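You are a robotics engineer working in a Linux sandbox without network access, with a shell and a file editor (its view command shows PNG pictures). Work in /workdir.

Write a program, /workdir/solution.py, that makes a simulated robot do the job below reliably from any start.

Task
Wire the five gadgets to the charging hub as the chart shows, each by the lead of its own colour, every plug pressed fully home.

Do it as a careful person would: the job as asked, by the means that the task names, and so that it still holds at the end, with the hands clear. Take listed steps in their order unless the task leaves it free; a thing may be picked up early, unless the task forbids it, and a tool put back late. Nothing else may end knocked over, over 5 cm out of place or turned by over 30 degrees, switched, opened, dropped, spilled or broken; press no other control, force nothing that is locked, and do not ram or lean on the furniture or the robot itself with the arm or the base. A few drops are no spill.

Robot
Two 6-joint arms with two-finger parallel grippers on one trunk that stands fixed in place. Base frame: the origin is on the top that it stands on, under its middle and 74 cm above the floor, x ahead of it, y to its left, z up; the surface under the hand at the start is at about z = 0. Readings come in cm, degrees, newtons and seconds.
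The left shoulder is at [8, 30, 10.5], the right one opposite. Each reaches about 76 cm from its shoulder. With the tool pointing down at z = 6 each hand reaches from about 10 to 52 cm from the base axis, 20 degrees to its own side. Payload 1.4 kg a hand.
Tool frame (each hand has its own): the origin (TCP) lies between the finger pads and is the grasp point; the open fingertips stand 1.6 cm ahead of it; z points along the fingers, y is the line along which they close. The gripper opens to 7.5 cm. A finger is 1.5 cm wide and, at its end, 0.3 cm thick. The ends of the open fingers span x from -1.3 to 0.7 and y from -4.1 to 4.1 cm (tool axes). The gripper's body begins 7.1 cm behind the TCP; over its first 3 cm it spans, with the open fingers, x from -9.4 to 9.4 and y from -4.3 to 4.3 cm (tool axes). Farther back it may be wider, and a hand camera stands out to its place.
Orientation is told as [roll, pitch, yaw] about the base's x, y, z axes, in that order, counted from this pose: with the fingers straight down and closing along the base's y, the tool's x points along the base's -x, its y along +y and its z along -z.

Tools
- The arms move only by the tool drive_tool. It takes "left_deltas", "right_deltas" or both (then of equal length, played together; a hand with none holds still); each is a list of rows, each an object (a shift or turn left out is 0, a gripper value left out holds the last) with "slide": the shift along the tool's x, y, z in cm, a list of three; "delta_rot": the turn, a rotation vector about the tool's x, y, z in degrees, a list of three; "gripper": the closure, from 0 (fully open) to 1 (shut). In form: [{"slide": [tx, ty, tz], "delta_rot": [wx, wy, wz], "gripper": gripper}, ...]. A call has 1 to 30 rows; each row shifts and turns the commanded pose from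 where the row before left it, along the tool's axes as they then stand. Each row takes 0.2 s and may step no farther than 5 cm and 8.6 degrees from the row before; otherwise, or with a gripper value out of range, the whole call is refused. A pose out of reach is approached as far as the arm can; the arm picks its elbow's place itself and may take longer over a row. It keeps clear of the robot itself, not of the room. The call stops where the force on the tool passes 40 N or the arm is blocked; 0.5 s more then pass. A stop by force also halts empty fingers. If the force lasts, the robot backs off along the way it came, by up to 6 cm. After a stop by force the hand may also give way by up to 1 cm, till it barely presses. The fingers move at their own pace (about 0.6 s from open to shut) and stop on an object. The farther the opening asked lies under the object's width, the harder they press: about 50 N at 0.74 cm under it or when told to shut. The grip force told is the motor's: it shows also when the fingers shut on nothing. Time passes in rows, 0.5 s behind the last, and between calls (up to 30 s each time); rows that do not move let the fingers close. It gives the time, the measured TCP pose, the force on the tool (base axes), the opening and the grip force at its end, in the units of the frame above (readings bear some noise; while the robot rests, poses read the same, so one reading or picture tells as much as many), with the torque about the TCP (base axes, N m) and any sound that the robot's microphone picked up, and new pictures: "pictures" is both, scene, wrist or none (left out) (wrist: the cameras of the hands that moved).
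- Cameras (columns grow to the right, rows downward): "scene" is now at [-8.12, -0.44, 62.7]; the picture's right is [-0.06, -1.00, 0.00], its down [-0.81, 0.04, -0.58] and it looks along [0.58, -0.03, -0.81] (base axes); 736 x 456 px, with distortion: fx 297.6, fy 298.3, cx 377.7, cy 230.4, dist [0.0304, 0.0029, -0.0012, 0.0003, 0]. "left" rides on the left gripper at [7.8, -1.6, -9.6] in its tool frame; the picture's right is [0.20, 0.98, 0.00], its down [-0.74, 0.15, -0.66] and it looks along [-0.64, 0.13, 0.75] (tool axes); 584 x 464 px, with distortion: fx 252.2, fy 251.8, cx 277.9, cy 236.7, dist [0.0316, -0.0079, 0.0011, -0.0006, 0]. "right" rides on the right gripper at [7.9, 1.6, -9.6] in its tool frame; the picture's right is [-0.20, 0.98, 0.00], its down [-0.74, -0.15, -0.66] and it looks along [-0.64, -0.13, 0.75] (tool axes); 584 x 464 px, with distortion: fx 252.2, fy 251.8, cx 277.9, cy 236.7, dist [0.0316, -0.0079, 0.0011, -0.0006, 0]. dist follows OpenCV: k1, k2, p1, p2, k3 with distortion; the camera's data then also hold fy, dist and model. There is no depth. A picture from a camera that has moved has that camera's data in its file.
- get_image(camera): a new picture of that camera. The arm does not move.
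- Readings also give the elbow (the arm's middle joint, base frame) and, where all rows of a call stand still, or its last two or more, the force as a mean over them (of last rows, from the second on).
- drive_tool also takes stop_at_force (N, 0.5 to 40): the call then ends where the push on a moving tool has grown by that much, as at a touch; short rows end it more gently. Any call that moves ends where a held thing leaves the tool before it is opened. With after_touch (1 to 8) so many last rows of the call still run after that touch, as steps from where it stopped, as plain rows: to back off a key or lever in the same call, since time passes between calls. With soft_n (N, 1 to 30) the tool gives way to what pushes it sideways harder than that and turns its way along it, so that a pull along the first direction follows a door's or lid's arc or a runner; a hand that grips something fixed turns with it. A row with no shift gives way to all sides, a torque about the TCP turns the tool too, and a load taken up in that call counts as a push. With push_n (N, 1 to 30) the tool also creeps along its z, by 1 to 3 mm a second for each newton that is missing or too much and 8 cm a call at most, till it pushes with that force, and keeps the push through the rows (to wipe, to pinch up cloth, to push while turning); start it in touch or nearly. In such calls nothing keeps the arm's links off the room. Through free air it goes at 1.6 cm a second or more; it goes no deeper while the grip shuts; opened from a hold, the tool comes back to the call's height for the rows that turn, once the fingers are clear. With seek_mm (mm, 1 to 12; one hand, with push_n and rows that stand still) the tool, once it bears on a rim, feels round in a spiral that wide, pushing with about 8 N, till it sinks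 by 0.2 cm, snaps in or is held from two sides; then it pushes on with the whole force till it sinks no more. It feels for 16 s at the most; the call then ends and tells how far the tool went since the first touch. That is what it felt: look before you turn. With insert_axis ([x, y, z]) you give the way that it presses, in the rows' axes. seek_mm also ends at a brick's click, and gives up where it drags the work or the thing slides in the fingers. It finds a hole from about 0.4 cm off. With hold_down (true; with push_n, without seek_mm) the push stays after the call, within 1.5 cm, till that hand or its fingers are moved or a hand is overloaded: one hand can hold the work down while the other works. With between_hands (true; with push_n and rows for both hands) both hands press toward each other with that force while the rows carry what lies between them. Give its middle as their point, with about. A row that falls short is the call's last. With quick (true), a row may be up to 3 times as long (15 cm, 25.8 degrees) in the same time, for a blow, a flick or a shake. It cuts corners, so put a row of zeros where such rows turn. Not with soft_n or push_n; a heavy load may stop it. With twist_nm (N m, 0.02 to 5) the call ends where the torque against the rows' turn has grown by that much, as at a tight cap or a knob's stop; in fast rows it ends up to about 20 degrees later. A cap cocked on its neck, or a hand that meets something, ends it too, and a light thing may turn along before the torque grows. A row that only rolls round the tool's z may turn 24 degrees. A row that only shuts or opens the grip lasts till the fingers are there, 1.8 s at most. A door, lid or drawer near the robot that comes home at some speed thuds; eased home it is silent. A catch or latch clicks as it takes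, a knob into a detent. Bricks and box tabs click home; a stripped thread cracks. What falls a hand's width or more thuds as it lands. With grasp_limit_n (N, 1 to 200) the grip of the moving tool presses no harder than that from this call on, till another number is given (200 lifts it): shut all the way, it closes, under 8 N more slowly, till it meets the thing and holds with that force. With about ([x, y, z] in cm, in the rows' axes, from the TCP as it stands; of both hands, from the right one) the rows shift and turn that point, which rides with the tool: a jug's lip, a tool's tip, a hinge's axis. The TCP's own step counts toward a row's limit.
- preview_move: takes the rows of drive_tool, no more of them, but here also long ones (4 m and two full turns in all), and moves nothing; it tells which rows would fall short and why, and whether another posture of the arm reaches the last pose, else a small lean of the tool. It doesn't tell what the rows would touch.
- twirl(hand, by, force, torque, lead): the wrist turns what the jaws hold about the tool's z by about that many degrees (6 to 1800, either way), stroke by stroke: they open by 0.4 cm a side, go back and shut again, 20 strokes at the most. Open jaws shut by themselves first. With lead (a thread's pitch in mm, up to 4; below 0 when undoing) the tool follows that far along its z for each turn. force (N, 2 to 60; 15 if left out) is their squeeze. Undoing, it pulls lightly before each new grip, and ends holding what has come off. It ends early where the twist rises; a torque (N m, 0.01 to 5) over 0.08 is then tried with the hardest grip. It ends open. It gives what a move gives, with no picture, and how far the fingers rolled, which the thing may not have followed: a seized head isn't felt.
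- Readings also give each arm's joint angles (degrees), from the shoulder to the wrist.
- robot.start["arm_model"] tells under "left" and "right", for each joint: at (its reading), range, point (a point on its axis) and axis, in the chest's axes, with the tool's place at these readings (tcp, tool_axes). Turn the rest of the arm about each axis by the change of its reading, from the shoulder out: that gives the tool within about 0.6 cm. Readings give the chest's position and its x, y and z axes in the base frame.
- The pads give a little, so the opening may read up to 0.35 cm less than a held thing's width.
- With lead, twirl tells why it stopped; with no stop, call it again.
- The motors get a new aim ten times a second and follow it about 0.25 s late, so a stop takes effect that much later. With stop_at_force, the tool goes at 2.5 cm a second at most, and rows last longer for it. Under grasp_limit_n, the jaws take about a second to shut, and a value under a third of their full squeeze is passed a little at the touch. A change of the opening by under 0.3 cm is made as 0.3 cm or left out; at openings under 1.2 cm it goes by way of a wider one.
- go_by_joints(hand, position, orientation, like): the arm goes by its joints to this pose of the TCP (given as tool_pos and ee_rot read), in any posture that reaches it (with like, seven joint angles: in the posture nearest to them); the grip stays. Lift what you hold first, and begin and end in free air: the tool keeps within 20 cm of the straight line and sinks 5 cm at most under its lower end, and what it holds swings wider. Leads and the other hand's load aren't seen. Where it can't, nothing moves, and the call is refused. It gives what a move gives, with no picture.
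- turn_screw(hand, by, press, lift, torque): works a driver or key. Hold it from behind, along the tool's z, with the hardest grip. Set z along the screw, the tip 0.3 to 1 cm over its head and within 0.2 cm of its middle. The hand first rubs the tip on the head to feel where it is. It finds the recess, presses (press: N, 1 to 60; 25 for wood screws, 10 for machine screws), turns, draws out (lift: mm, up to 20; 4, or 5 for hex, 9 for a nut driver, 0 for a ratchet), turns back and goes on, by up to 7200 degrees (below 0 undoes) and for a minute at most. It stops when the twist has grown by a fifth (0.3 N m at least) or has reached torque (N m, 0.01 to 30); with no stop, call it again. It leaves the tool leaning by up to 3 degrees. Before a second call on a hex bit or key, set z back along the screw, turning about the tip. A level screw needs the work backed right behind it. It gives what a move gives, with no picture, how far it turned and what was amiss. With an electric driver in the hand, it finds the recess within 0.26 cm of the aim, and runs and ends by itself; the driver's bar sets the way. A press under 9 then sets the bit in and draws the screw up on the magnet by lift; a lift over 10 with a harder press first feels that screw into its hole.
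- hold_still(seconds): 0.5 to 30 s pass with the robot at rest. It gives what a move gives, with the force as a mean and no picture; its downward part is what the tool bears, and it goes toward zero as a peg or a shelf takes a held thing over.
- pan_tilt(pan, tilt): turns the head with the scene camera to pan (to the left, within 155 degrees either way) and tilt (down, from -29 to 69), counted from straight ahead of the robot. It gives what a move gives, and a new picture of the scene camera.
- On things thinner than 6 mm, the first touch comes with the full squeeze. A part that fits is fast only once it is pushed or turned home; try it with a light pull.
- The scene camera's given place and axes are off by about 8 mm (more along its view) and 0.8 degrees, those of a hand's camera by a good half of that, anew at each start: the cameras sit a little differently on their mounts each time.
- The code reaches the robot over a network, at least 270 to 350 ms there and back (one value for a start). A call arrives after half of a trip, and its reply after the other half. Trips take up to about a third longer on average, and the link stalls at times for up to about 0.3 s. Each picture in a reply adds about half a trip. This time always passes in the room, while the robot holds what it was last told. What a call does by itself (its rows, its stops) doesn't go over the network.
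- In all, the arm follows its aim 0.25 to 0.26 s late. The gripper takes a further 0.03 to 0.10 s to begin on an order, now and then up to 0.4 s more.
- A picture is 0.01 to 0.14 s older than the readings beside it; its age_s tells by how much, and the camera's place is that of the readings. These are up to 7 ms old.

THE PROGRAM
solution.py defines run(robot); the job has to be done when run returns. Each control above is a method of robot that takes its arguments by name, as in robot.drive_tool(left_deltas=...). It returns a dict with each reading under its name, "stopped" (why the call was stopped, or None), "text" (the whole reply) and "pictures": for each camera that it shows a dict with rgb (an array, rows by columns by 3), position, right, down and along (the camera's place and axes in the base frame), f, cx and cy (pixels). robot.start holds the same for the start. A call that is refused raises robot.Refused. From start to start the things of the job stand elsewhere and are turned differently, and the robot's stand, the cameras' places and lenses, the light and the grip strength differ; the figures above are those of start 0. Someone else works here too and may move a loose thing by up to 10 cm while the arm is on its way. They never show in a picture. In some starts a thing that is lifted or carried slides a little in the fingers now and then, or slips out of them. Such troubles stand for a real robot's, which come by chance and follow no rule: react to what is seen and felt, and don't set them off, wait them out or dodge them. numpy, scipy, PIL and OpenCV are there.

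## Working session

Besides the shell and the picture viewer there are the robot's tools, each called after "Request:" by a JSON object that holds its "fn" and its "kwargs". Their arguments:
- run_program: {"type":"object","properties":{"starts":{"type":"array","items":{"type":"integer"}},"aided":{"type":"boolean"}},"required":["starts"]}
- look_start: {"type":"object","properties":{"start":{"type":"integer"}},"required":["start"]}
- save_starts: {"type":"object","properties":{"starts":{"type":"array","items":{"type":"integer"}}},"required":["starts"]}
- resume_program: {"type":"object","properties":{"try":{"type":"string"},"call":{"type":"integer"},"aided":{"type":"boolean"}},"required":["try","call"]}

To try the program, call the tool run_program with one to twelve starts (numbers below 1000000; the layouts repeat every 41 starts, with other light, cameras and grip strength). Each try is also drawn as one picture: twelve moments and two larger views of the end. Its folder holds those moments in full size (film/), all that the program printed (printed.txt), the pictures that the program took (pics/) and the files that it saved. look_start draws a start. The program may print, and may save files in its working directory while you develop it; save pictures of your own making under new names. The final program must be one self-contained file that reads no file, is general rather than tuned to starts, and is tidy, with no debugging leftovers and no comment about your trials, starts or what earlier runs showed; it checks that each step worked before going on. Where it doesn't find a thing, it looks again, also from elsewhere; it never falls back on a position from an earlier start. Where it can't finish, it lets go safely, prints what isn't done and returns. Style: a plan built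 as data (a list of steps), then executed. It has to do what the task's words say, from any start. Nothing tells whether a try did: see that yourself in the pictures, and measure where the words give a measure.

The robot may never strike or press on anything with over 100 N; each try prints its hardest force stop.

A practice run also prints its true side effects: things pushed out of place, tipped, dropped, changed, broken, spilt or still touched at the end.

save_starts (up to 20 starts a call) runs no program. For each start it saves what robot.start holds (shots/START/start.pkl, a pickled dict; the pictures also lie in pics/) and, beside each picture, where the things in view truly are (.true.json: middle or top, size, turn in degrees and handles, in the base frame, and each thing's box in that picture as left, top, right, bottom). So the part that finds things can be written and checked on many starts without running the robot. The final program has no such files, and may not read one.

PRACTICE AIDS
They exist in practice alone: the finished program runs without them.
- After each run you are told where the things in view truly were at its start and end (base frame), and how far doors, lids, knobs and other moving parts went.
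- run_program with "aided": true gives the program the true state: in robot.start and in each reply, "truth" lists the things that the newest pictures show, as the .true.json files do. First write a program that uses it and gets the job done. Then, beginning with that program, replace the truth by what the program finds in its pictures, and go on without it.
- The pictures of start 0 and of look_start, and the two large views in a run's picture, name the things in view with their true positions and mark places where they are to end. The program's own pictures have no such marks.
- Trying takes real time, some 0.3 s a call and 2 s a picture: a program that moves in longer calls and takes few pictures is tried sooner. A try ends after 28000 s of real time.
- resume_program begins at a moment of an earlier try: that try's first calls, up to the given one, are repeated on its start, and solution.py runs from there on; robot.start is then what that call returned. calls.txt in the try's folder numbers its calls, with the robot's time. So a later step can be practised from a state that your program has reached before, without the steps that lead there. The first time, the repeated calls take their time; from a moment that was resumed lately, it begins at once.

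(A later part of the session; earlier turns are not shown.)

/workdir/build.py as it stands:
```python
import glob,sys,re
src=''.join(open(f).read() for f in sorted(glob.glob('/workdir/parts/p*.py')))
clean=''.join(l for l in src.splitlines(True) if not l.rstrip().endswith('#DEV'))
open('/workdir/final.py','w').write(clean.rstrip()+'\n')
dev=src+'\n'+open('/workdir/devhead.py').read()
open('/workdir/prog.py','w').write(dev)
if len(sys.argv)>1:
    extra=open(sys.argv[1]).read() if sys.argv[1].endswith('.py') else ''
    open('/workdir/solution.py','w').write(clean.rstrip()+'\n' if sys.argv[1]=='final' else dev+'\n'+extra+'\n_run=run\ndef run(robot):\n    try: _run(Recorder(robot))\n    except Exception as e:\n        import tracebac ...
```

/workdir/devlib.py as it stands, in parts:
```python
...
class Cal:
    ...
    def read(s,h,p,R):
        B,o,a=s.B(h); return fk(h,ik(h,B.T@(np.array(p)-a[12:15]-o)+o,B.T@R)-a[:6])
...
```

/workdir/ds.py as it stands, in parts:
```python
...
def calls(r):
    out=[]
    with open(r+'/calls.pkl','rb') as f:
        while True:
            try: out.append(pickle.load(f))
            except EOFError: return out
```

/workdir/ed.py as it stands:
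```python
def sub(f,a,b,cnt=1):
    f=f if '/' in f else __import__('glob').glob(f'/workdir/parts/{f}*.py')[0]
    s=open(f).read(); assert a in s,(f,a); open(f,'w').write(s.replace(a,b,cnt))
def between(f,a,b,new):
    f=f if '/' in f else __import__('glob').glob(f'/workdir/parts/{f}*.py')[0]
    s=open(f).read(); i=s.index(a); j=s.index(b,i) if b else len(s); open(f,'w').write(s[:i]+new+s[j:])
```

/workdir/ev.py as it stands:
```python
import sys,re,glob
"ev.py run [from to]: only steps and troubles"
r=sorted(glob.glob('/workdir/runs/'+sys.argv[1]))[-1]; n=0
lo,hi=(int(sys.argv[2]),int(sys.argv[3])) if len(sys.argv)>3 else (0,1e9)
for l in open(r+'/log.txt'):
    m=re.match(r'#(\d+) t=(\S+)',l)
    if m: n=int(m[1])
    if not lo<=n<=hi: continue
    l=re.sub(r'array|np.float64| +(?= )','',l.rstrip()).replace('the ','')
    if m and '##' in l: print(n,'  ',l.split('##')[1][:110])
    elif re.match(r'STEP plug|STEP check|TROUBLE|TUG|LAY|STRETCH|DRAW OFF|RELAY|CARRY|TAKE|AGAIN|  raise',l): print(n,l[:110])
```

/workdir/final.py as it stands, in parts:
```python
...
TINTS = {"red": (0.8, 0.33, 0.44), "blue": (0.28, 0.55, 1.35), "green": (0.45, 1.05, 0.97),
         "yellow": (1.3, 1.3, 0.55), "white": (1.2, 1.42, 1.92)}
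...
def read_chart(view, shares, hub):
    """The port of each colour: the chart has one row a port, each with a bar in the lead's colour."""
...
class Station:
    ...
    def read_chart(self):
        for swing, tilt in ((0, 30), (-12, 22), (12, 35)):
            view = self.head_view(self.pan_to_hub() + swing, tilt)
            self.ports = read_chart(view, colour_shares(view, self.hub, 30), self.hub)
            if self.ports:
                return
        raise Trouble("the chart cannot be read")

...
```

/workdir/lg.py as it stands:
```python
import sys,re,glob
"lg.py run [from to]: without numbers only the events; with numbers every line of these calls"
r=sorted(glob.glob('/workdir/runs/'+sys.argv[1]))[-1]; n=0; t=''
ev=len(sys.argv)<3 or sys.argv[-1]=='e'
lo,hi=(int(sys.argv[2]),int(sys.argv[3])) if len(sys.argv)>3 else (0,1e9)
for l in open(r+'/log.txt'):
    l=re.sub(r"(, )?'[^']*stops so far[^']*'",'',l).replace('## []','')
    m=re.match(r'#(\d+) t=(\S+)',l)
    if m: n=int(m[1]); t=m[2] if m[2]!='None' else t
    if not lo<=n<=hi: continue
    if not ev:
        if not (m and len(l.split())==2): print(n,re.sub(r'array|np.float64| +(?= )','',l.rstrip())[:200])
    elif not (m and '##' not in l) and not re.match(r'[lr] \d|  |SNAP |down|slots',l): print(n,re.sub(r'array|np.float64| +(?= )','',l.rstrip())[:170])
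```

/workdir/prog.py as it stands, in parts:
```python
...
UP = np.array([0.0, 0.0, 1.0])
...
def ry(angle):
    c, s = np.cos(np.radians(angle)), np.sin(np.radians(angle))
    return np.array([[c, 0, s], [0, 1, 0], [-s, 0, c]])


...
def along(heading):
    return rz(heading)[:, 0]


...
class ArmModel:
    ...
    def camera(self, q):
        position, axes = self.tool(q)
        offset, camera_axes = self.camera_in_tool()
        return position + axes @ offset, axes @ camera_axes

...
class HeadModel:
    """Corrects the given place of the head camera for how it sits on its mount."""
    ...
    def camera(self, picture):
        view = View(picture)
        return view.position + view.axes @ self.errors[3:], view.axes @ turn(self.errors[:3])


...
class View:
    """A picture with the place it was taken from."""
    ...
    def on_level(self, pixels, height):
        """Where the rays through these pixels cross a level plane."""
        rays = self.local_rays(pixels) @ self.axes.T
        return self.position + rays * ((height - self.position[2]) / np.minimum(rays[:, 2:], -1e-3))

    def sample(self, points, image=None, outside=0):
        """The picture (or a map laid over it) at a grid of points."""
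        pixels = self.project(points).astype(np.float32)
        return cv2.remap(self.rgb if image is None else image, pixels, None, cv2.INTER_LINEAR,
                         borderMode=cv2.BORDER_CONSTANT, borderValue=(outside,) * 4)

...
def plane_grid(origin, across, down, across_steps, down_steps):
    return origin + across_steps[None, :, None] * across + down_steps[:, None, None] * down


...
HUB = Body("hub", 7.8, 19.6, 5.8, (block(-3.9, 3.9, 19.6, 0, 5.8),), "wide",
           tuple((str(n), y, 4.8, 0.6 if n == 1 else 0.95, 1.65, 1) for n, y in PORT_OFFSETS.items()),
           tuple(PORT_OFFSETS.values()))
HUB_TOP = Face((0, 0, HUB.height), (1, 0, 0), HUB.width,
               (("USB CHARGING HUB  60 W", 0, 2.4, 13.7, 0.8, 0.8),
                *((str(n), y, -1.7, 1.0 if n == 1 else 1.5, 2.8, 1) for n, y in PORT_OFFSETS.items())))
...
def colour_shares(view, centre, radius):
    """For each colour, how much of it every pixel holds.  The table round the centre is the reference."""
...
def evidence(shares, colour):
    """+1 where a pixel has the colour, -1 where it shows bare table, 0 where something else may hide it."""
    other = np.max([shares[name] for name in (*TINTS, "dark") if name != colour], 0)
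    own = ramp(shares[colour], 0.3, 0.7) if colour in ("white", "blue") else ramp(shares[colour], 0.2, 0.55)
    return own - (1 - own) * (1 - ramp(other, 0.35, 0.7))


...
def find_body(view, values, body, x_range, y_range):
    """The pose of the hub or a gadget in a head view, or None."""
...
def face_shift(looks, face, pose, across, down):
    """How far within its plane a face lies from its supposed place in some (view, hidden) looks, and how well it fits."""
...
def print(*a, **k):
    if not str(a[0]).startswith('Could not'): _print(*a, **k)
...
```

View /workdir/runs/026_start170/film.png

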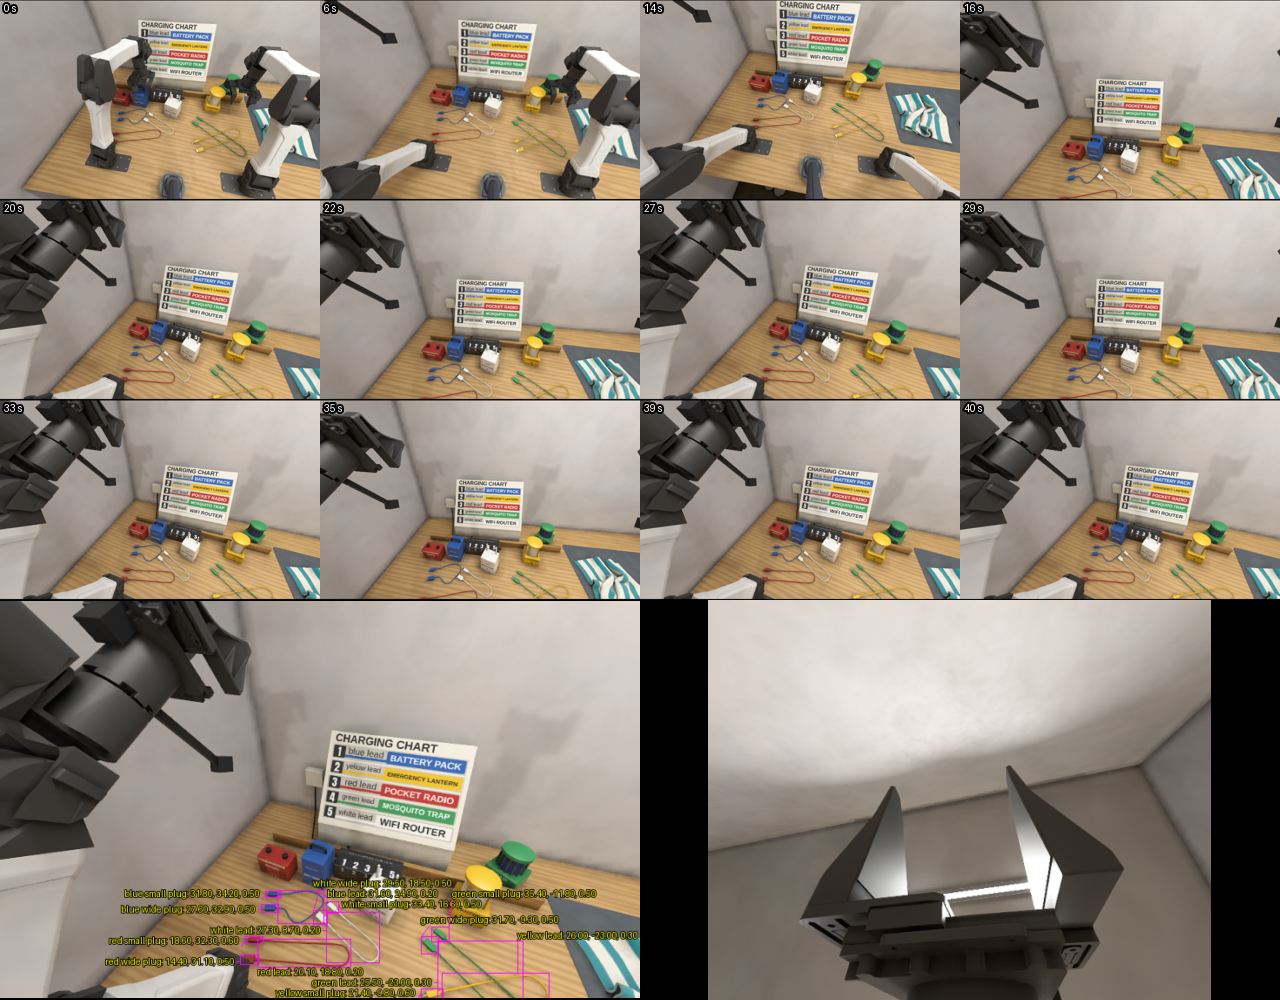

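```bash
cd /workdir && python3 lg.py 026_start170 0 30 | cut -c1-300; cat parts/p3*.py
```

```text
0 STEP fold the arms out of the way
1 l 7 [32.44 30.04 30.76] [-0.1 -0.4 0.1 -0.6 0. 0.1] [2. 0.2 2.4] 7.49
2 #2 t=3.3 go_by_joints
3 l 10 [25.97 29.87 62.07] [ 1.4 -0.4 -0.3 -0.6 1.1 -0.5] [-0.8 -1. -1.4] 7.49
4 r 7 [ 32.51 -29.95 31.01] [-0.1 -0.5 0.6 -0.6 0. -0.1] [ 0.6 -0.4 1.9] 7.49
5 #5 t=9.8 go_by_joints
6 r 10 [ 25.62 -30.11 62.07] [ 1.2 0.3 -0.9 -0.3 1. -0.1] [ 0.1 0.6 -0.3] 7.49
6 STEP find the hub
7 #7 t=14.1 pan_tilt scene
7 STEP read the chart
8 #8 t=16.2 pan_tilt scene
9 #9 t=18.3 pan_tilt scene
10 #10 t=20.4 pan_tilt scene
10  raise the chart cannot be read
10 TROUBLE the chart cannot be read
10 STEP read the chart
11 #11 t=22.5 pan_tilt scene
12 #12 t=24.5 pan_tilt scene
13 #13 t=26.6 pan_tilt scene
13  raise the chart cannot be read
13 TROUBLE the chart cannot be read
13 STEP read the chart
14 #14 t=28.6 pan_tilt scene
15 #15 t=30.7 pan_tilt scene
16 #16 t=32.9 pan_tilt scene
16  raise the chart cannot be read
16 TROUBLE the chart cannot be read
16 STEP read the chart
17 #17 t=35.0 pan_tilt scene
18 #18 t=37.0 pan_tilt scene
19 #19 t=39.1 pan_tilt scene
19  raise the chart cannot be read
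19 TROUBLE the chart cannot be read

# ---------------------------------------------------------------- the things and how they look

def block(x0, x1, width, z0, z1):
    return np.array(list(itertools.product((x0, x1), (-width / 2, width / 2), (z0, z1))), float)


def drum(radius, z0, z1):
    return np.array([radius * along(a) + z * UP for a in range(0, 360, 30) for z in (z0, z1)])


@dataclass(frozen=True)
class Face:
    """A printed side of a thing.  Its marks are (text, y, height on the side, width, height, ink)."""
    origin: tuple
    up: tuple
    width: float
    marks: tuple  # ink is above 0 if lighter than the ground, below 0 if darker


@dataclass(frozen=True)
class Body:
    """A thing with sockets.  Its x runs from the face, through its middle, to its back."""
    name: str
    depth: float
    width: float
    height: float
    solids: tuple  # the parts that have its colour
    socket: str
    lettering: tuple
    socket_ys: tuple = (0.0,)
    cord: int = 0  # the length of its lead between the plugs

    @property
    def face(self):
        sockets = tuple((text, y, SOCKET_HEIGHT, *look) for y in self.socket_ys for text, *look in SOCKET_MARKS[self.socket])
        return Face((-self.depth / 2, 0, 0), (0, 0, 1), self.width, self.lettering + sockets)


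@dataclass(frozen=True)
class PlugShape:
    """A plug.  Its x runs toward the metal tip and is 0 at the front of the handle."""
    width: float
    height: float
    length: float
    tip: float
    tip_width: float


SOCKET_HEIGHT = 2.8
RAIL_HEIGHT = 4.0
HUB_TAB = 1.9  # how far the tabs that hold the hub stand out from its sides
PORT_OFFSETS = {1: 7.2, 2: 3.6, 3: 0.0, 4: -3.6, 5: -7.2}
SOCKET_MARKS = {"wide": (("box", 1.5, 0.75, 0.5), ("box", 1.32, 0.57, 0.0)),
                "flat": (("box", 1.1, 0.5, 0.4), ("box", 0.88, 0.32, -0.7)),
                "round": (("dot", 0.8, 0.8, 0.4), ("dot", 0.58, 0.58, -0.7))}
PLUGS = {"wide": PlugShape(1.8, 1.0, 2.7, 0.9, 1.2),
         "flat": PlugShape(1.4, 0.9, 2.7, 0.7, 0.8),
         "round": PlugShape(1.2, 1.1, 2.7, 1.0, 0.55)}
HUB = Body("hub", 7.8, 19.6, 5.8, (block(-3.9, 3.9, 19.6, 0, 5.8),), "wide",
           tuple((str(n), y, 4.8, 0.6 if n == 1 else 0.95, 1.65, 1) for n, y in PORT_OFFSETS.items()),
           tuple(PORT_OFFSETS.values()))
HUB_TOP = Face((0, 0, HUB.height), (1, 0, 0), HUB.width,
               (("USB CHARGING HUB  60 W", 0, 2.4, 13.7, 0.8, 0.8),
                *((str(n), y, -1.7, 1.0 if n == 1 else 1.5, 2.8, 1) for n, y in PORT_OFFSETS.items())))
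GADGETS = {
    "red": Body("pocket radio", 6.0, 11.0, 8.5, (block(-3, 3, 11, 0, 7.5),), "round",
                (("RADIO", 0, 4.68, 4.83, 1.12, 1), ("5V IN", 0, 1.17, 2.4, 0.75, 1), ("box", 0, 6.47, 9.28, 1.0, 0.8),
                 *(("box", y, 1.2 + 0.5 * k, 2.4, 0.18, -0.6) for y in (-3.5, 3.5) for k in range(7))), cord=46),
    "blue": Body("battery pack", 8.5, 7.2, 13.8, (block(-4.25, 4.25, 7.2, 0, 11.2),), "flat",
                 (("BATTERY", 0, 4.68, 5.55, 0.92, 1), ("5V IN", 0, 1.17, 2.4, 0.75, 1), ("40000 mAh", 0, 8.17, 4.2, 0.62, 0.7)),
                 cord=32),
    "white": Body("wifi router", 6.5, 8.0, 14.5, (block(-3.25, 3.25, 8, 0, 9.7),), "flat",
                  (("ROUTER", 0, 4.67, 6.08, 1.08, -1), ("5V IN", 0, 1.17, 2.4, 0.75, -0.7), ("WIFI", 0, 6.67, 2.62, 0.92, -0.7),
                   *(("dot", y, 8.02, 0.43, 0.43, -0.8) for y in (1.53, 0.42, -0.71, -1.83))), cord=32),
    "yellow": Body("emergency lantern", 8.2, 8.2, 15.0, (block(-4.1, 4.1, 8.2, 0, 5.8), drum(3.9, 13.2, 14.4)), "round",
                   (("LANTERN", 0, 4.66, 6.25, 0.92, -1), ("5V IN", 0, 1.17, 2.4, 0.75, -0.7)), cord=48),
    "green": Body("mosquito trap", 8.8, 8.8, 13.5, (block(-4.4, 4.4, 8.8, 0, 5.8), drum(3.9, 11.7, 12.9)), "flat",
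                  (("TRAP", 0, 4.67, 4.35, 1.15, 1), ("5V IN", 0, 1.17, 2.4, 0.75, 1)), cord=52)}

WOOD = np.array([0.8, 0.56])  # the table's green and blue as shares of its red
# Colours as multiples of the table's own colour, which cancels the light and the camera's cast.
TINTS = {"red": (0.8, 0.33, 0.44), "blue": (0.28, 0.55, 1.35), "green": (0.45, 1.05, 0.97),
         "yellow": (1.3, 1.3, 0.55), "white": (1.2, 1.42, 1.92)}
# The share of its colour that a thin cord keeps in a head view.
CORD_LEVELS = {"red": 0.25, "blue": 0.35, "green": 0.25, "yellow": 0.45, "white": 0.6}


def placed(points, pose):
    return points @ rz(pose[2]).T + [pose[0], pose[1], 0]


def ramp(value, low, high):
    return np.clip((value - low) / (high - low), 0, 1)


def shares_against(relative):
    light = relative.mean(2)
    chroma = (relative - light[..., None]) / (light[..., None] + 0.03)
    shares = {}
    for colour, tint in TINTS.items():
        direction = np.array(tint, np.float32) / np.float32(np.mean(tint)) - 1
        size = np.linalg.norm(direction)
        toward = chroma @ (direction / size)
        aside = np.sqrt(np.maximum((chroma ** 2).sum(2) - toward ** 2, 0))
        shares[colour] = ramp(toward - 1.7 * np.maximum(aside - 0.04, 0), 0, size) * ramp(light, 0.12, 0.25)
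    strong = np.max([shares[colour] for colour in TINTS if colour != "white"], 0)
    shares["grey"] = shares["white"] * (1 - ramp(shares["blue"], 0.5, 0.75))
    shares["white"] = shares["grey"] * ramp(relative[..., 0], 0.45, 0.75)
    shares["bright white"] = shares["grey"] * ramp(relative[..., 0], 0.85, 1.05)
    brown = np.maximum(chroma[..., 0] - chroma[..., 2], 0)
    shares["dark"] = (1 - ramp(light + brown, 0.5, 0.65)) * (1 - ramp(strong, 0.4, 0.7))
    return {name: share.astype(np.float32) for name, share in shares.items()}


def colour_shares(view, centre, radius):
    """For each colour, how much of it every pixel holds.  The table round the centre is the reference."""
    steps = np.linspace(-radius, radius, 70)
    grid = plane_grid(np.array([centre[0], centre[1], 0]), along(0), along(90), steps, steps)
    table = view.sample(grid)[view.shows(grid, 2)].astype(np.float32)
    table = table[(abs(table[:, 1:] - table[:, :1] * WOOD) < table[:, :1] * [0.12, 0.17]).all(1) & (table[:, 0] > 55)]
    if len(table) < 20:
        raise Trouble("the table is not in the picture")
    relative = view.rgb / np.median(table, axis=0)
    smooth = cv2.blur(relative, (3, 3))
    bare = (np.ptp(smooth, axis=2) < 0.16 * smooth.mean(2)) & (smooth.mean(2) > 0.45)
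    bare = cv2.erode(bare.astype(np.float32), np.ones((5, 5)))
    nearby = (cv2.GaussianBlur(relative * bare[..., None], (0, 0), 14) + 0.05) / (
        cv2.GaussianBlur(bare, (0, 0), 14)[..., None] + 0.05)
    shares = shares_against(relative / nearby)
    blurred = shares_against(cv2.GaussianBlur(relative / nearby, (0, 0), 0.8))
    return shares | {colour + " cord": cv2.morphologyEx(np.minimum(blurred[colour] / level, 1), cv2.MORPH_CLOSE, np.ones((3, 3)))
                     for colour, level in CORD_LEVELS.items()}


def evidence(shares, colour):
    """+1 where a pixel has the colour, -1 where it shows bare table, 0 where something else may hide it."""
    other = np.max([shares[name] for name in (*TINTS, "dark") if name != colour], 0)
    own = ramp(shares[colour], 0.3, 0.7) if colour in ("white", "blue") else ramp(shares[colour], 0.2, 0.55)
    return own - (1 - own) * (1 - ramp(other, 0.35, 0.7))


def covered(view, solids, grow=0):
    """The pixels that these convex solids cover."""
    mask = np.zeros(view.rgb.shape[:2], np.uint8)
    for solid in solids:
        pixels = view.project(solid)
        pixels = pixels[pixels[:, 0] > -999]
        if len(pixels) > 2:
            cv2.fillConvexPoly(mask, cv2.convexHull(np.round(pixels).astype(np.int32)), 1)
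    return cv2.dilate(mask, np.ones((2 * grow + 1,) * 2, np.uint8)) > 0


class Outline:
    """Sums a map over the outline of a convex solid, smoothly in the solid's place."""

    STEPS = (np.arange(24) + 0.5) / 24

    def __init__(self, view, values):
        self.view = view
        self.rows = np.cumsum(values, 1, dtype=np.float32) - values / 2
        self.rows[[0, -1]] = 0

    def total(self, solid):
        corners = cv2.convexHull(self.view.project(solid).astype(np.float32))[:, 0]
        edges = np.roll(corners, -1, 0) - corners
        points = (corners[:, None] + edges[:, None] * self.STEPS[:, None]).astype(np.float32)
        sums = cv2.remap(self.rows, points, None, cv2.INTER_LINEAR, borderMode=cv2.BORDER_REPLICATE)
        return float(sums.mean(1) @ edges[:, 1])


def best_fit(score, start, steps, rounds=120):
    start = np.array(start, float)
    result = minimize(lambda x: -score(x), start, method="Nelder-Mead",
                      options={"initial_simplex": np.vstack([start, start + np.diag(steps)]), "maxfev": rounds})
    return result.x, -result.fun


def fit_outlines(parts, pose, steps):
    """The pose on the table at which the parts, each (Outline, solid), cover most of their colours."""
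    return best_fit(lambda p: sum(outline.total(placed(solid, p)) for outline, solid in parts), pose, steps)


def area(view, solid):
    return cv2.contourArea(cv2.convexHull(view.project(solid).astype(np.float32)))


def find_body(view, values, body, x_range, y_range):
    """The pose of the hub or a gadget in a head view, or None."""
    xs, ys = np.arange(*x_range), np.arange(*y_range)
    inner = np.vstack([solid.mean(0) + (solid - solid.mean(0)) * k for solid in body.solids for k in (0.4, 0.8)])
    score = np.mean([view.sample(plane_grid(point, along(0), along(90), xs, ys), values) for point in inner], 0)
    row, column = np.unravel_index(score.argmax(), score.shape)
    outline = Outline(view, values)
    parts = [(outline, solid) for solid in body.solids]
    if body is HUB:
        place, total = best_fit(lambda p: outline.total(placed(body.solids[0], (*p, 0))), (xs[column], ys[row]), (1, 1))
        pose = np.r_[place, 0.0]
    else:
        pose, total = max((fit_outlines(parts, (xs[column], ys[row], h), (1, 1, 8)) for h in (-25, 0, 25)),
                          key=lambda fit: fit[1])
        if abs(body.depth - body.width) < 0.5:
            pose[2] = (pose[2] + 45) % 90 - 45
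    share = total / sum(area(view, placed(solid, pose)) for solid in body.solids)
    return pose if share > (0.25 if body is HUB else 0.1) else None


def plug_solids(shape):
    """Handle, metal tip and cord sleeve of a plug that lies on the table."""
    middle = shape.height / 2
    return (block(-shape.length, 0, shape.width - 0.1, 0.08, shape.height - 0.03),
            block(0.15, shape.tip, shape.tip_width, middle - 0.2, middle + 0.2),
            block(-shape.length - 0.7, -shape.length - 0.15, 0.45, middle - 0.2, middle + 0.2))


def plug_kernel(cell):
    """Answers to a plug's handle in a map from above: filled, and bare on either side."""
    steps = np.arange(-round(3 / cell), round(3 / cell) + 1) * cell
    x, y = np.meshgrid(abs(steps), abs(steps))
    handle = (x < 1.3) & (y < 0.6)
    beside = (x < 2.2) & (y > 1.3) & (y < 1.9)
    return handle / handle.sum() - 0.8 * beside / beside.sum()


@dataclass
class Sighting:
    """A plug as one picture shows it."""
    pose: np.ndarray
    quality: float  # about 1 for a clear plug with a lead behind it
    breadth: float  # the width of its handle

    @property
    def middle(self):
        return self.pose[:2] - 1.35 * along(self.pose[2])[:2]


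def lead_behind(view, cord, middle, heading):
    """How plainly a lead runs back from a handle with this middle and heading."""
    steps = np.arange(0.6, 2.9, 0.25)
    lines = np.array([[middle - 1.9 * along(heading) - step * along(heading + bend) + rise * step * UP for step in steps]
                      for bend in range(-30, 31, 6) for rise in (-0.1, 0.2)])
    return np.sort(view.sample(lines, cord), 1)[:, :6].mean(1).max()


def fit_plug(view, shares, colour, shape, hidden, middle, heading):
    """Fits a plug to the handle that shows at this place, trying both ways along this heading."""
    own, cord = (np.where(hidden, np.float32(0), shares[name]) for name in (colour, colour + " cord"))
    inside = plane_grid(middle, along(heading), along(heading + 90), np.linspace(-1, 1, 9), np.linspace(-0.4, 0.4, 5))
    level = max(np.median(view.sample(inside, own)), 0.3)
    coloured = Outline(view, np.where(hidden, -0.3, 2 * np.minimum(own / level, 1) - 1))
    metal = Outline(view, shares["grey"] - 0.4 - (own if colour != "white" else 0))
    handle, tip, sleeve = plug_solids(shape)
    leads = {way: lead_behind(view, cord, middle, way) for way in (heading, heading + 180)}
    fits = []
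    for way in (way for way in leads if leads[way] > max(leads.values()) - 0.45):
        pose, total = fit_outlines([(coloured, handle), (metal, tip)], (*(middle + 1.35 * along(way))[:2], way), (0.3, 0.3, 8))
        size, centre = area(view, placed(handle, pose)), placed(np.array([-1.35, 0, 0.5]), pose)
        lead = lead_behind(view, cord, centre, pose[2])
        fits.append(((total + coloured.total(placed(sleeve, pose))) / size + 0.35 * lead, total / size, lead, pose, centre))
    _, filled, lead, pose, centre = max(fits, key=lambda fit: fit[0])
    section = view.sample(plane_grid(centre, along(pose[2]), along(pose[2] + 90),
                                     np.linspace(-0.8, 0.8, 9), np.arange(-1.6, 1.65, 0.1)), own / level)
    quality = min(filled / 0.6, 1) * (0.5 + 0.5 * min(lead / 0.5, 1))
    if colour == "blue":  # a white plug in the shade is bluish
        quality *= ramp(level, 0.4, 0.6)
    sighting = Sighting(np.array([*pose[:2], wrap(pose[2])]), quality, 0.1 * np.median(section.sum(0)) * level ** 0.5)
    sighting.debug = level, np.median(view.sample(inside, shares["white"])), [round(float(f[0]), 2) for f in fits]  #DEV
    return sighting


def find_plugs(view, shares, colour, shape, hidden, x_range, y_range, cell, count):
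    """The likeliest plugs of one colour that lie on the table, best first."""
    xs, ys = np.arange(*x_range, cell), np.arange(*y_range, cell)
    above = view.sample(plane_grid(0.6 * UP, along(0), along(90), xs, ys),
                        shares["bright white" if colour == "white" else colour] * ~hidden)
    kernel = plug_kernel(cell).astype(np.float32)
    centre = (len(kernel) - 1) / 2
    headings = np.arange(0, 180, 15)
    scores = np.array([cv2.filter2D(above, -1, cv2.warpAffine(
        kernel, cv2.getRotationMatrix2D((centre, centre), -float(h), 1), kernel.shape)) for h in headings])
    best = scores.max(0)
    found = []
    for _ in range(count):
        row, column = np.unravel_index(best.argmax(), best.shape)
        strength = best[row, column]
        if strength < 0.2:
            break
        cv2.circle(best, (int(column), int(row)), int(1.5 / cell), 0, -1)
        sighting = fit_plug(view, shares, colour, shape, hidden, np.array([xs[column], ys[row], 0.5]),
                            headings[scores[:, row, column].argmax()])
        sighting.quality *= min(strength / 0.4, 1)
        if all(distance(sighting.middle, other.middle) > 1.1 for other in found):
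            found.append(sighting)
    return sorted(found, key=lambda sighting: -sighting.quality)


def find_wall(view, shares, hub):
    """The y at which the table ends on the left, or at which the view does."""
    ys = np.arange(hub[1] + 25, hub[1] + 70, 0.5)
    grid = plane_grid(np.zeros(3), along(90), along(0), ys, np.arange(15.0, 70))
    bare = (view.sample(grid, np.max([shares[name] for name in (*TINTS, "grey", "dark")], 0), outside=1) < 0.3).mean(0)
    return ys[bare > 0.2].max() if (bare > 0.2).any() else ys[0]


def read_chart(view, shares, hub):
    """The port of each colour: the chart has one row a port, each with a bar in the lead's colour."""
    grid = plane_grid(np.array([hub[0] + HUB.depth, hub[1], 0]), along(90), ry(30) @ UP,
                      np.arange(45, -45, -0.25), np.arange(55, 3, -0.25))
    bars = {}
    for colour in ("red", "blue", "green", "yellow"):
        filled = cv2.blur(view.sample(grid, np.maximum(evidence(shares, colour), 0)), (90, 15))[:-28]
        if filled.max() < 0.15:
            return None
        bars[colour] = np.unravel_index(filled.argmax(), filled.shape)
    order = sorted(bars, key=bars.get)
    rows, columns = np.array([bars[colour] for colour in order]).T
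    gaps = np.diff(rows)
    if np.ptp(columns) > 25 or gaps.min() < 12:
        return None
    if gaps.max() > 1.5 * gaps.min():
        order.insert(gaps.argmax() + 1, "white")
    else:  # the white row is the first or the last: it is where one more number tag stands
        grey = cv2.GaussianBlur(view.sample(grid).mean(2).astype(np.float32), (0, 0), 2)
        middle = int(np.median(columns))

        def tag_strip(row):
            return cv2.getRectSubPix(grey, (60, 21), (middle - 105.0, float(row)))

        usual = np.mean([tag_strip(row) for row in rows], 0)
        above, below = (cv2.matchTemplate(tag_strip(row), usual, cv2.TM_CCOEFF_NORMED).item()
                        for row in (rows[0] - gaps.mean(), rows[-1] + gaps.mean()))
        order.insert(0 if above > below else 4, "white")
    return {colour: port for port, colour in enumerate(order, 1)}


def body_hull(body, pose):
    return placed(block(-body.depth / 2, body.depth / 2, body.width, 0, body.height), pose)


def rail_x(hub):
    return hub[0] + HUB.depth / 2 + 0.25


def rail_solid(hub):
    return block(rail_x(hub), rail_x(hub) + 1, 100, 0, RAIL_HEIGHT) + [0, hub[1], 0]


def find_gadget(view, shares, colour, hub):
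    values = evidence(shares, colour)
    values[covered(view, [rail_solid(hub)]) & (values < 0)] = 0
    rows, columns = np.mgrid[:values.shape[0], :values.shape[1]]
    floor = view.on_level(np.c_[columns.ravel(), rows.ravel()], 0).reshape(*values.shape, 3)
    if colour == "white":  # the chart's stand and the walls are white as well
        values[(floor[..., 0] > rail_x(hub) + 4) | (abs(floor[..., 1] - hub[1]) > 46)] = 0
    return find_body(view, values, GADGETS[colour], (hub[0] - 24, hub[0] + (5 if colour == "white" else 22)),
                     (hub[1] - 56, hub[1] + 48))
```

```bash
cd /workdir && cat parts/p4*.py; cat t_len.py | head -60; ls *.py
```

```text
# ---------------------------------------------------------------- measuring finely

CELL = 0.07  # the size of a pixel in the map of a face


def stencil(text):
    if text == "box":
        return np.ones((40, 40), np.float32)
    image = Image.new("L", (1400, 120))
    if text == "dot":
        ImageDraw.Draw(image).ellipse((10, 10, 90, 90), 255)
    else:
        ImageDraw.Draw(image).text((10, 10), text, 255, ImageFont.load_default(80), stroke_width=2)
    return np.asarray(image.crop(image.getbbox()), np.float32) / 255


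def face_steps(face, more_across=0.0, more_down=0.0):
    """The y of each column and the height of each row in the map of a face."""
    top = max(z + height / 2 for _, _, z, _, height, _ in face.marks) + 0.15
    bottom = min(z - height / 2 for _, _, z, _, height, _ in face.marks) - 0.25
    columns, rows = round((face.width / 2 - 0.45) / CELL) + round(more_across / CELL), round(more_down / CELL)
    return -CELL * np.arange(-columns, columns + 1), top - CELL * np.arange(-rows, round((top - bottom) / CELL) + rows)


@functools.cache
def face_ink(face):
    ys, zs = face_steps(face)
    fine = np.zeros((5 * len(zs), 5 * len(ys)), np.float32)
    for text, y, z, width, height, ink in face.marks:
        left, top, columns, rows = np.round(np.array(
            [ys[0] + CELL / 2 - y - width / 2, zs[0] + CELL / 2 - z - height / 2, width, height]) * 5 / CELL).astype(int)
        patch = fine[top:top + rows, left:left + columns]
        patch += (ink - patch) * cv2.resize(stencil(text), (columns, rows), interpolation=cv2.INTER_AREA)
    return cv2.resize(fine, (len(ys), len(zs)), interpolation=cv2.INTER_AREA)


def face_match(view, hidden, face, pose, across, down):
    """How well the face fits the picture for each shift from this pose: rows downward, columns to the right."""
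    origin = placed(np.array(face.origin), pose)
    grid = plane_grid(origin, along(pose[2] + 90), rz(pose[2]) @ face.up, *face_steps(face, across, down))
    grey = view.sample(grid, cv2.cvtColor(view.rgb, cv2.COLOR_RGB2GRAY))
    seen = view.sample(grid, (~hidden).astype(np.float32))
    if seen.max() > 0.5:
        grey[seen < 0.5] = np.median(grey[seen > 0.5])
    ground = cv2.medianBlur(grey, 51 if face is HUB_TOP else 31).astype(np.float32)
    marks = np.clip((grey - ground) / (ground + 40), -0.45, 0.6) * seen
    pixel = np.linalg.norm(origin - view.position) / view.lens[0, 0]
    ink = cv2.GaussianBlur(face_ink(face), (0, 0), 0.8 * pixel / CELL)
    ink -= ink.mean()
    energy = cv2.matchTemplate(marks * marks, np.ones_like(ink), cv2.TM_CCORR) + 1e-3 * ink.size
    ink_seen = 0.85 * np.maximum(cv2.matchTemplate(seen, ink * ink, cv2.TM_CCORR), 0) + 0.15 * (ink * ink).sum()
    return cv2.matchTemplate(marks, ink, cv2.TM_CCORR) / np.sqrt(energy * ink_seen)


def peak(values):
    """How far from the middle of a row of cells it peaks."""
    k = np.clip(values.argmax(), 1, len(values) - 2)
    a, b, c = values[k - 1:k + 2]
    return CELL * (k + np.clip(0.5 * (a - c) / min(a - 2 * b + c, -1e-9), -1, 1) - (len(values) - 1) / 2)


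def face_shift(looks, face, pose, across, down):
    """How far within its plane a face lies from its supposed place in some (view, hidden) looks, and how well it fits."""
    matches = np.array([face_match(*look, face, pose, across, down) for look in looks])
    total = (np.maximum(matches, 0) ** 2).sum(0)
    row, column = np.unravel_index(total.argmax(), total.shape)
    shift = -peak(total[row]) * along(90) - peak(total[:, column]) * np.array(face.up)
    return rz(pose[2]) @ shift, matches[:, row, column].max()


def locate(view, hidden, body, pose):
    """The pose near this one at which a gadget's face best fits a picture from above, and how well it fits."""
    def fits(values):
        trial = np.array([*(pose + values[0] * along(pose[2]))[:2], pose[2] + values[1]])
        trial[:2] += body.depth / 2 * (along(trial[2]) - along(pose[2]))[:2]
        return trial, face_match(view, hidden, body.face, trial, 2.0, 0)[0]

    def score(values):
        return fits(values)[1].max()

    start = max(itertools.product(np.arange(-1.75, 1.8, 0.35), (0, -7, 7, -14, 14)), key=score)
    found, match = fits(best_fit(score, start, (0.2, 3), 40)[0])
    found[:2] -= peak(match) * along(found[2] + 90)[:2]
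    return found, match.max()


def find_face(view, hidden, body, pose):
    """How far the face of the hub or a gadget lies from its supposed place in a picture from close by, and the fit."""
    def at_depth(depth):
        back = depth * along(pose[2])
        shift, fit = face_shift([(view, hidden)], body.face, pose + back, 1.4, 0.9)
        return back + shift, fit

    depths = np.arange(-1.2, 1.3, 0.3)
    fits = np.array([at_depth(depth)[1] for depth in depths])
    return at_depth(peak(fits - 0.02 * depths ** 2) * 0.3 / CELL)


def find_held(view, shares, colour, shape, pose):
    """Corrects the place of a plug in the hand by the lower half of its handle's rear; also gives the fit.

    The top is no guide: seen at so flat an angle it mirrors the room.
    """
    place, axes = pose

    def solid(shift, margin=0.0):
        half, bottom = shape.width / 2 - 0.03 + margin, 0.03 - shape.height / 2 - margin
        return place + (np.r_[0, shift] + block(-shape.length, 0.7 - shape.length, 2 * half, bottom, 0.1)) @ axes.T

    own = shares[colour]
    level = max(np.percentile(own[covered(view, [solid(np.zeros(2), 0.2)])], 80), 0.25)
    outline = Outline(view, 2 * ramp(own, 0.25 * level, 0.75 * level).astype(np.float32) - 1)

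    def score(shift):
        inner, outer = solid(shift), solid(shift, 0.25)
        return (2 * outline.total(inner) - outline.total(outer)) / area(view, outer) - 0.02 * ((shift / [0.3, 0.5]) ** 2).sum()

    shift, fit = max((best_fit(score, (0, z), (0.1, 0.1), 60) for z in (0, -0.4, 0.4)), key=lambda fit: fit[1])
    note("held", shift, round(fit, 2), round(level, 2))  #DEV
    return place + axes[:, 1:] @ shift, fit
from dbg import *
import sys,prog
prog.note=lambda *a:None
def scene(R,n):
    "station with the head view of the survey at or after call n"
    k=next(i for i,c in R.pics() if c=='scene' and i>=n); st,_,view,_=R.look(k)
    robot=[drum(4.5,0,25),*(s for a in st.arms for s in a.solids(a.q,a.opening))]
    st.scene=view,covered(view,robot,1),colour_shares(view,st.hub-[15,0,0],25)
    st.loose={c:free_plugs(st,c,st.scene) for c in GADGETS}
    return st
if __name__=='__main__':
  for r in sorted(glob.glob('runs/022_*')):
    R=Replay(r[5:]); st=scene(R,R.snaps[1]+1); s=r[9:]
    for c in GADGETS:
        L=st.loose[c]; s+=f' | {c[0]}'
        for e,p in L.items():
            t=lead_from(st,c,e); o=L.get(other_end(e))
            if o is not None:
                d=np.hypot(*(t[:,:2]-(o-3.2*along(o[2]))[:2]).T); k=d[8:].argmin()+8 if len(d)>8 else 0
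                s+=f' {k}/{len(t)}({d[k]:.1f})'
            else: s+=f' -/{len(t)}'
    print(s)
build.py
cal0.py
dbg.py
devhead.py
devlib.py
ds.py
e1.py
e2.py
e3.py
e4.py
e5.py
e6.py
e7.py
ed.py
ev.py
exp1.py
faces.py
fake.py
final.py
fiterr.py
gauge2.py
geo.py
hv.py
kin.py
last.py
lay.py
lay2.py
lg.py
mont.py
prog.py
sfm.py
solution.py
st.py
t.py
t1.py
t2.py
t_cal.py
t_cal2.py
t_cal3.py
t_chk.py
t_close.py
t_dr.py
t_face.py
t_g.py
t_held.py
t_hub.py
t_lay.py
t_len.py
t_pinch.py
t_plan.py
t_reach.py
t_res.py
t_sur.py
t_tab.py
t_tip.py
t_tr2.py
t_trace.py
t_tug.py
t_val.py
t_why.py
tips.py
tr.py
x.py
```

```bash
cd /workdir && cat dbg.py | head -80; ls runs/026_start170 runs/026_start170/pics | head -40
```

```text
from prog import *; from ds import *; from mont import mont
import glob,os
np.set_printoptions(precision=2,suppress=True,linewidth=200)
class Replay:
    "station at a given call of a recorded run"
    def __init__(s,run):
        s.run=sorted(glob.glob('/workdir/runs/'+run))[-1]; s.C=calls(s.run)
        s.snaps=sorted(int(re.findall(r'state(\d+)',f)[0]) for f in glob.glob(s.run+'/state*.pkl'))
        first=[int(m[1]) for l in open(s.run+'/log.txt') if (m:=re.match(r'#(\d+) ',l))][0]; s.off=first-1
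    def reply(s,n):
        r={}
        for c in s.C[:n-s.off+1]: r.update(c[2]); r['pictures']=c[2].get('pictures')
        return r
    def at(s,n):
        class R: start=s.reply(n); Refused=Exception
        k=max(x for x in s.snaps if x<=n); return resumed(R,f'{s.run}/state{k}.pkl')
    def pics(s): return [(i+s.off,c) for i,x in enumerate(s.C) for c in (x[2].get('pictures') or {}) if i]
    def img(s,n):
        (c,p),=s.C[n-s.off][2]['pictures'].items(); im=p['rgb'][...,::-1]
        return np.ascontiguousarray(im if c=='scene' else im[::-1,::-1])
    def look(s,n):
        st=s.at(n); (c,p),=st.reply['pictures'].items()
        if c=='scene': return st,None,View(p,st.head.camera(p)),None
        arm=st.arms[c=='right']; return (st,arm,*arm.look())
def gray(x): return np.dstack([np.clip(x*255,0,255).astype(np.uint8)]*3)
def flip(x): return np.ascontiguousarray(x[::-1,::-1])
runs/026_start170:
calls.pkl
calls.txt
film
film.png
log.txt
pics
printed.txt
solution.py

runs/026_start170/pics:
000_left.json
000_left.png
000_right.json
000_right.png
000_scene.json
000_scene.png
009_scene.json
009_scene.png
010_scene.json
010_scene.png
011_scene.json
011_scene.png
012_scene.json
012_scene.png
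013_scene.json
013_scene.png
014_scene.json
014_scene.png
015_scene.json
015_scene.png
016_scene.json
016_scene.png
017_scene.json
017_scene.png
018_scene.json
018_scene.png
019_scene.json
019_scene.png
020_scene.json
```

```bash
cd /workdir && cat > t_chart.py <<'E'
from dbg import *
import prog,sys
prog.note=lambda *a:None
def pics(run):
    C=calls(run); return [(i,c[2]['pictures']['scene']) for i,c in enumerate(C) if i and 'scene' in (c[2].get('pictures') or {})]
if __name__=='__main__':
    P=pics('runs/026_start170'); head=HeadModel()
    p=P[0][1]; view=View(p,head.camera(p))
    shares = colour_shares(view, view.on_level(view.lens[:2, 2], 0)[0], 30)
    hub = find_body(view, evidence(shares, "dark"), HUB, (35, 60), (-25, 65)); print(hub)
    shift, fit = face_shift([(view, np.zeros(view.rgb.shape[:2], bool))], HUB_TOP, hub, 7, 7); print(shift,fit); hub+=shift*(fit>.5)
    ims=[]
    for n,p in P[1:4]:
        view=View(p,head.camera(p)); shares=colour_shares(view,hub,30)
        grid = plane_grid(np.array([hub[0] + HUB.depth, hub[1], 0]), along(90), ry(30) @ UP, np.arange(45, -45, -0.25), np.arange(55, 3, -0.25))
        ims.append(view.sample(grid)[...,::-1])
        for colour in ("red", "blue", "green", "yellow"):
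            filled = cv2.blur(view.sample(grid, np.maximum(evidence(shares, colour), 0)), (90, 15))[:-28]
            print(n,colour,filled.max(),np.unravel_index(filled.argmax(), filled.shape))
    cv2.imwrite('v/a.png',np.hstack(ims))
E
python3 t_chart.py
```

```text
[48.32 10.16  0.  ]
[-1.09 -0.53  0.  ] 0.63545096
8 red 0.399637 (np.int64(125), np.int64(222))
8 blue 0.89044654 (np.int64(83), np.int64(221))
8 green 0.67968744 (np.int64(170), np.int64(351))
8 yellow 0.90579665 (np.int64(104), np.int64(221))
9 red 0.3715754 (np.int64(126), np.int64(221))
9 blue 0.90873307 (np.int64(84), np.int64(221))
9 green 0.6754662 (np.int64(170), np.int64(351))
9 yellow 0.89138705 (np.int64(105), np.int64(221))
10 red 0.4190568 (np.int64(125), np.int64(222))
10 blue 0.89038235 (np.int64(83), np.int64(222))
10 green 0.6842941 (np.int64(170), np.int64(351))
10 yellow 0.92003554 (np.int64(104), np.int64(222))
```

View /workdir/v/a.png

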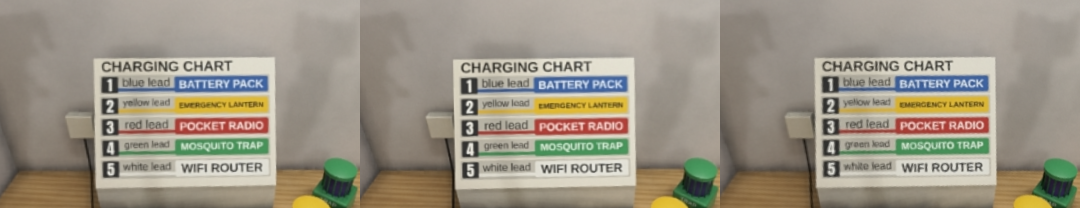

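```bash
cd /workdir && python3 - <<'E'
from ed import *
between('p3','    bars = {}\n    for colour in ("red", "blue", "green", "yellow"):','    if gaps.max() > 1.5 * gaps.min():','''    bars = {colour: cv2.blur(view.sample(grid, np.maximum(evidence(shares, colour), 0)), (90, 15))[:-28]
            for colour in TINTS if colour != "white"}
    column = np.prod([bar.max(0) + 0.05 for bar in bars.values()], 0).argmax()
    order = sorted(bars, key=lambda colour: bars[colour][:, column].argmax())
    rows = np.array([bars[colour][:, column].argmax() for colour in order])
    gaps = np.diff(rows)
    if min(bar[:, column].max() for bar in bars.values()) < 0.15 or gaps.min() < 12:
        return None
''')
sub('p3','''        middle = int(np.median(columns))
''','')
sub('p3','(middle - 105.0, float(row))','(column - 105.0, float(row))')
E
python3 build.py dev && cat > t_chart2.py <<'E'
from t_chart import *
for r in sorted(glob.glob('runs/02[2-6]_*')):
    try: C=calls(r)
    except Exception as e: print(r,e); continue
    P=[(i,c[2]['pictures']['scene']) for i,c in enumerate(C[:12]) if i and 'scene' in (c[2].get('pictures') or {})]
    if len(P)<2 or not open(r+'/log.txt').read(300).count('fold'): continue
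    head=HeadModel(); p=P[0][1]; view=View(p,head.camera(p))
    shares = colour_shares(view, view.on_level(view.lens[:2, 2], 0)[0], 30)
    hub = find_body(view, evidence(shares, "dark"), HUB, (35, 60), (-25, 65))
    shift, fit = face_shift([(view, np.zeros(view.rgb.shape[:2], bool))], HUB_TOP, hub, 7, 7); hub+=shift*(fit>.5)
    p=P[1][1]; view=View(p,head.camera(p)); ports=read_chart(view,colour_shares(view,hub,30),hub)
    print(r[5:],ports=={'blue':1,'yellow':2,'red':3,'green':4,'white':5},end='; ',flush=True)
E
python3 t_chart2.py; python3 ev.py 026_start166 | cut -c1-220 | head -150
```

```text
022_start146 True; 022_start147 True; 022_start149 True; 022_start150 True; 022_start152 True; 022_start154 True; 022_start155 True; 022_start157 True; 022_start158 True; 022_start161 True; 022_start162 True; 022_start163 True; 025_start146 True; 025_start147 True; 025_start149 True; 025_start150 True; 025_start152 True; 025_start154 True; 025_start155 True; 025_start157 True; 025_start158 True; 025_start161 True; 025_start162 True; 025_start163 True; 026_start155 True; 026_start165 True; 026_start166 True; 026_start168 True; 026_start169 True; 026_start170 True; 026_start171 True; 026_start173 True; 026_start175 True; 026_start176 True; 026_start177 True; 026_start178 True; 63 CARRY white [36.13 3.57 21.85] [47.24 -6.83 0. ] left [ 0. -0.67 -0.74]
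90 TUG green hub [ 42.09 -32.43 645.08] [ 41.83 -31.46 645.08] [-10.72 9. 0. ] right [ 0.34 0. -0.94]
96 TROUBLE fingers have not closed on green cord alone
103 TUG green hub [ 42.13 -32.19 645.34] [ 41.53 -30.28 654.34] [-10.72 9. 0. ] right [ 0. 0. -1.]
119 CARRY green [ 57.74 -27.62 -8.53] [ 46.09 -27.94 0. ] right [ 0.78 0.45 -0.42]
121 TROUBLE mosquito trap is no longer where it was
127 CARRY green [ 57.74 -27.59 -8.53] [ 46.09 -27.94 0. ] right [ 0.78 0.45 -0.42]
150 STEP plug green lead into mosquito trap
151 TAKE green gadget [36.43 -4.43 68.45] right
167     ['heard: snap']
170 STEP plug green lead into port 4
174 TAKE green hub [31.27 -9.53 78.27] right
189     ['heard: snap']
192 STEP plug blue lead into battery pack
196 LAY blue gadget [ 26.33 19.24 213.79] left 0 {'gadget': ([37.79, 27. , 41.1 ]), 'hub': ([34.89, 30.44, 44.35])
212 TAKE blue gadget [38.33 26.37 37.04] left
230     ['heard: snap']
233 STEP plug blue lead into port 1
237 TAKE blue hub [38.04 32.97 26.21] left
256     ['heard: snap']
259 STEP plug red lead into pocket radio
263 TAKE red gadget [24.98 43.43 62.47] left
278     ['heard: snap']
281 STEP plug red lead into port 3
285 TAKE red hub [20.88 45.24 66.99] left
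299     ['heard: snap']
302 STEP plug yellow lead into emergency lantern
306 LAY yellow gadget [ 23.09 -36.84 219.55] right 0 {'gadget': ([ 36.34, -15.88, -0. ]), 'hub': ([ 36.34, -11.48,
325 TAKE yellow gadget [ 35.55 -17.23 -0.74] right
340     ['heard: snap']
343 STEP plug yellow lead into port 2
347 TAKE yellow hub [ 39.54 -21.29 -45.56] left
352 TROUBLE something holds hand up
354 STEP plug yellow lead into port 2
358 TUG yellow hub [ 39.82 -20.91 -31.3 ] [ 34.14 -19.03 364.7 ] [-7. 12.12 0. ] right [ 0.34 0. -0.94]
372 TUG yellow hub [ 38.05 -20.33 -29.29] [ 30.02 -15.82 330.71] [-7. 12.12 0. ] left [ 0.67 0. -0.74]
379 TROUBLE fingers have not closed on yellow cord alone
382 STEP plug yellow lead into port 2
383     ['heard: thud']
386 TUG yellow hub [ 31.44 -9.53 407.83] [ 27.89 -13.33 398.83] [ 3. -5.2 0. ] right [ 0.67 0. -0.74]
402 TUG yellow hub [ 34.44 -13.87 416. ] [ 27.65 -19.12 344. ] [-1.74 9.85 0. ] left [ 0.67 0. -0.74]
409 TROUBLE fingers have not closed on yellow cord alone
412 STEP plug yellow lead into port 2
416 TUG yellow hub [ 34.22 -13.97 415.92] [ 28.48 -19.24 352.92] [-1.74 9.85 0. ] left [ 0.67 0. -0.74]
431 TUG yellow hub [35.3 -5.93 44.01] [ 30.2 -8.02 341.01] [-2.43 13.79 0. ] left [ 0.67 0. -0.74]
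444 TUG yellow hub [31.86 3.23 34.06] [ 20.69 -2.65 349.06] [-1.04 5.91 0. ] right [ 0.67 0. -0.74]
459 TUG yellow hub [ 3.87 3.28 579.46] [ 9.43 7.86 579.46] [13.16 4.79 0. ] left [ 0.34 0. -0.94]
474 TUG yellow hub [32.69 2.92 15.67] [ 25.22 0.79 321.67] [-1.04 5.91 0. ] left [ 0.67 0. -0.74]
482 TROUBLE fingers have not closed on yellow cord alone
485 STEP plug white lead into wifi router
491 TROUBLE no arm gets at gadget's socket for white lead
491 STEP plug white lead into wifi router
494 TROUBLE no arm gets at gadget's socket for white lead
494 STEP plug white lead into wifi router
497 TROUBLE no arm gets at gadget's socket for white lead
497 STEP plug white lead into wifi router
500 TROUBLE no arm gets at gadget's socket for white lead
500 STEP plug white lead into port 5
503 TROUBLE no arm gets at hub's socket for white lead
503 STEP plug white lead into port 5
506 TROUBLE no arm gets at hub's socket for white lead
506 STEP plug white lead into port 5
509 TROUBLE no arm gets at hub's socket for white lead
509 STEP plug white lead into port 5
512 TROUBLE no arm gets at hub's socket for white lead
512 STEP check that every plug is home
514 STEP plug yellow lead into port 2
515 TUG yellow hub [32.62 2.96 14.98] [ 24.37 1.28 320.98] [-1.04 5.91 0. ] left [ 0.67 0. -0.74]
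521 TROUBLE fingers have not closed on yellow cord alone
524 STEP plug yellow lead into port 2
528 TUG yellow hub [32.9 2.96 12.2 ] [ 26.03 1.84 327.2 ] [-5. 8.66 0. ] left [ 0.67 0. -0.74]
537     ["left hand out of reach, approached as far as arm can: row 13 (row 13: arm would meet robot's body; short by
537 TROUBLE left arm stopped: it fell short
538     ["left hand out of reach, approached as far as arm can: row 1 (row 1: arm would meet robot's body; short by 1
540 STEP plug yellow lead into port 2
544 TAKE yellow hub [ 27.71 3.55 -30.52] left
560     ['heard: snap']
563 STEP plug white lead into wifi router
569 TROUBLE no arm gets at gadget's socket for white lead
569 STEP plug white lead into wifi router
572 TROUBLE no arm gets at gadget's socket for white lead
572 STEP plug white lead into wifi router
575 TROUBLE no arm gets at gadget's socket for white lead
575 STEP plug white lead into wifi router
578 TROUBLE no arm gets at gadget's socket for white lead
578 STEP plug white lead into port 5
581 TROUBLE no arm gets at hub's socket for white lead
581 STEP plug white lead into port 5
584 TROUBLE no arm gets at hub's socket for white lead
584 STEP plug white lead into port 5
587 TROUBLE no arm gets at hub's socket for white lead
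587 STEP plug white lead into port 5
590 TROUBLE no arm gets at hub's socket for white lead
590 STEP check that every plug is home
592 STEP plug white lead into wifi router
595 TROUBLE no arm gets at gadget's socket for white lead
595 STEP plug white lead into wifi router
598 TROUBLE no arm gets at gadget's socket for white lead
598 STEP plug white lead into wifi router
601 TROUBLE no arm gets at gadget's socket for white lead
601 STEP plug white lead into wifi router
604 TROUBLE no arm gets at gadget's socket for white lead
604 STEP plug white lead into port 5
607 TROUBLE no arm gets at hub's socket for white lead
607 STEP plug white lead into port 5
610 TROUBLE no arm gets at hub's socket for white lead
610 STEP plug white lead into port 5
613 TROUBLE no arm gets at hub's socket for white lead
613 STEP plug white lead into port 5
616 TROUBLE no arm gets at hub's socket for white lead
616 STEP check that every plug is home
```

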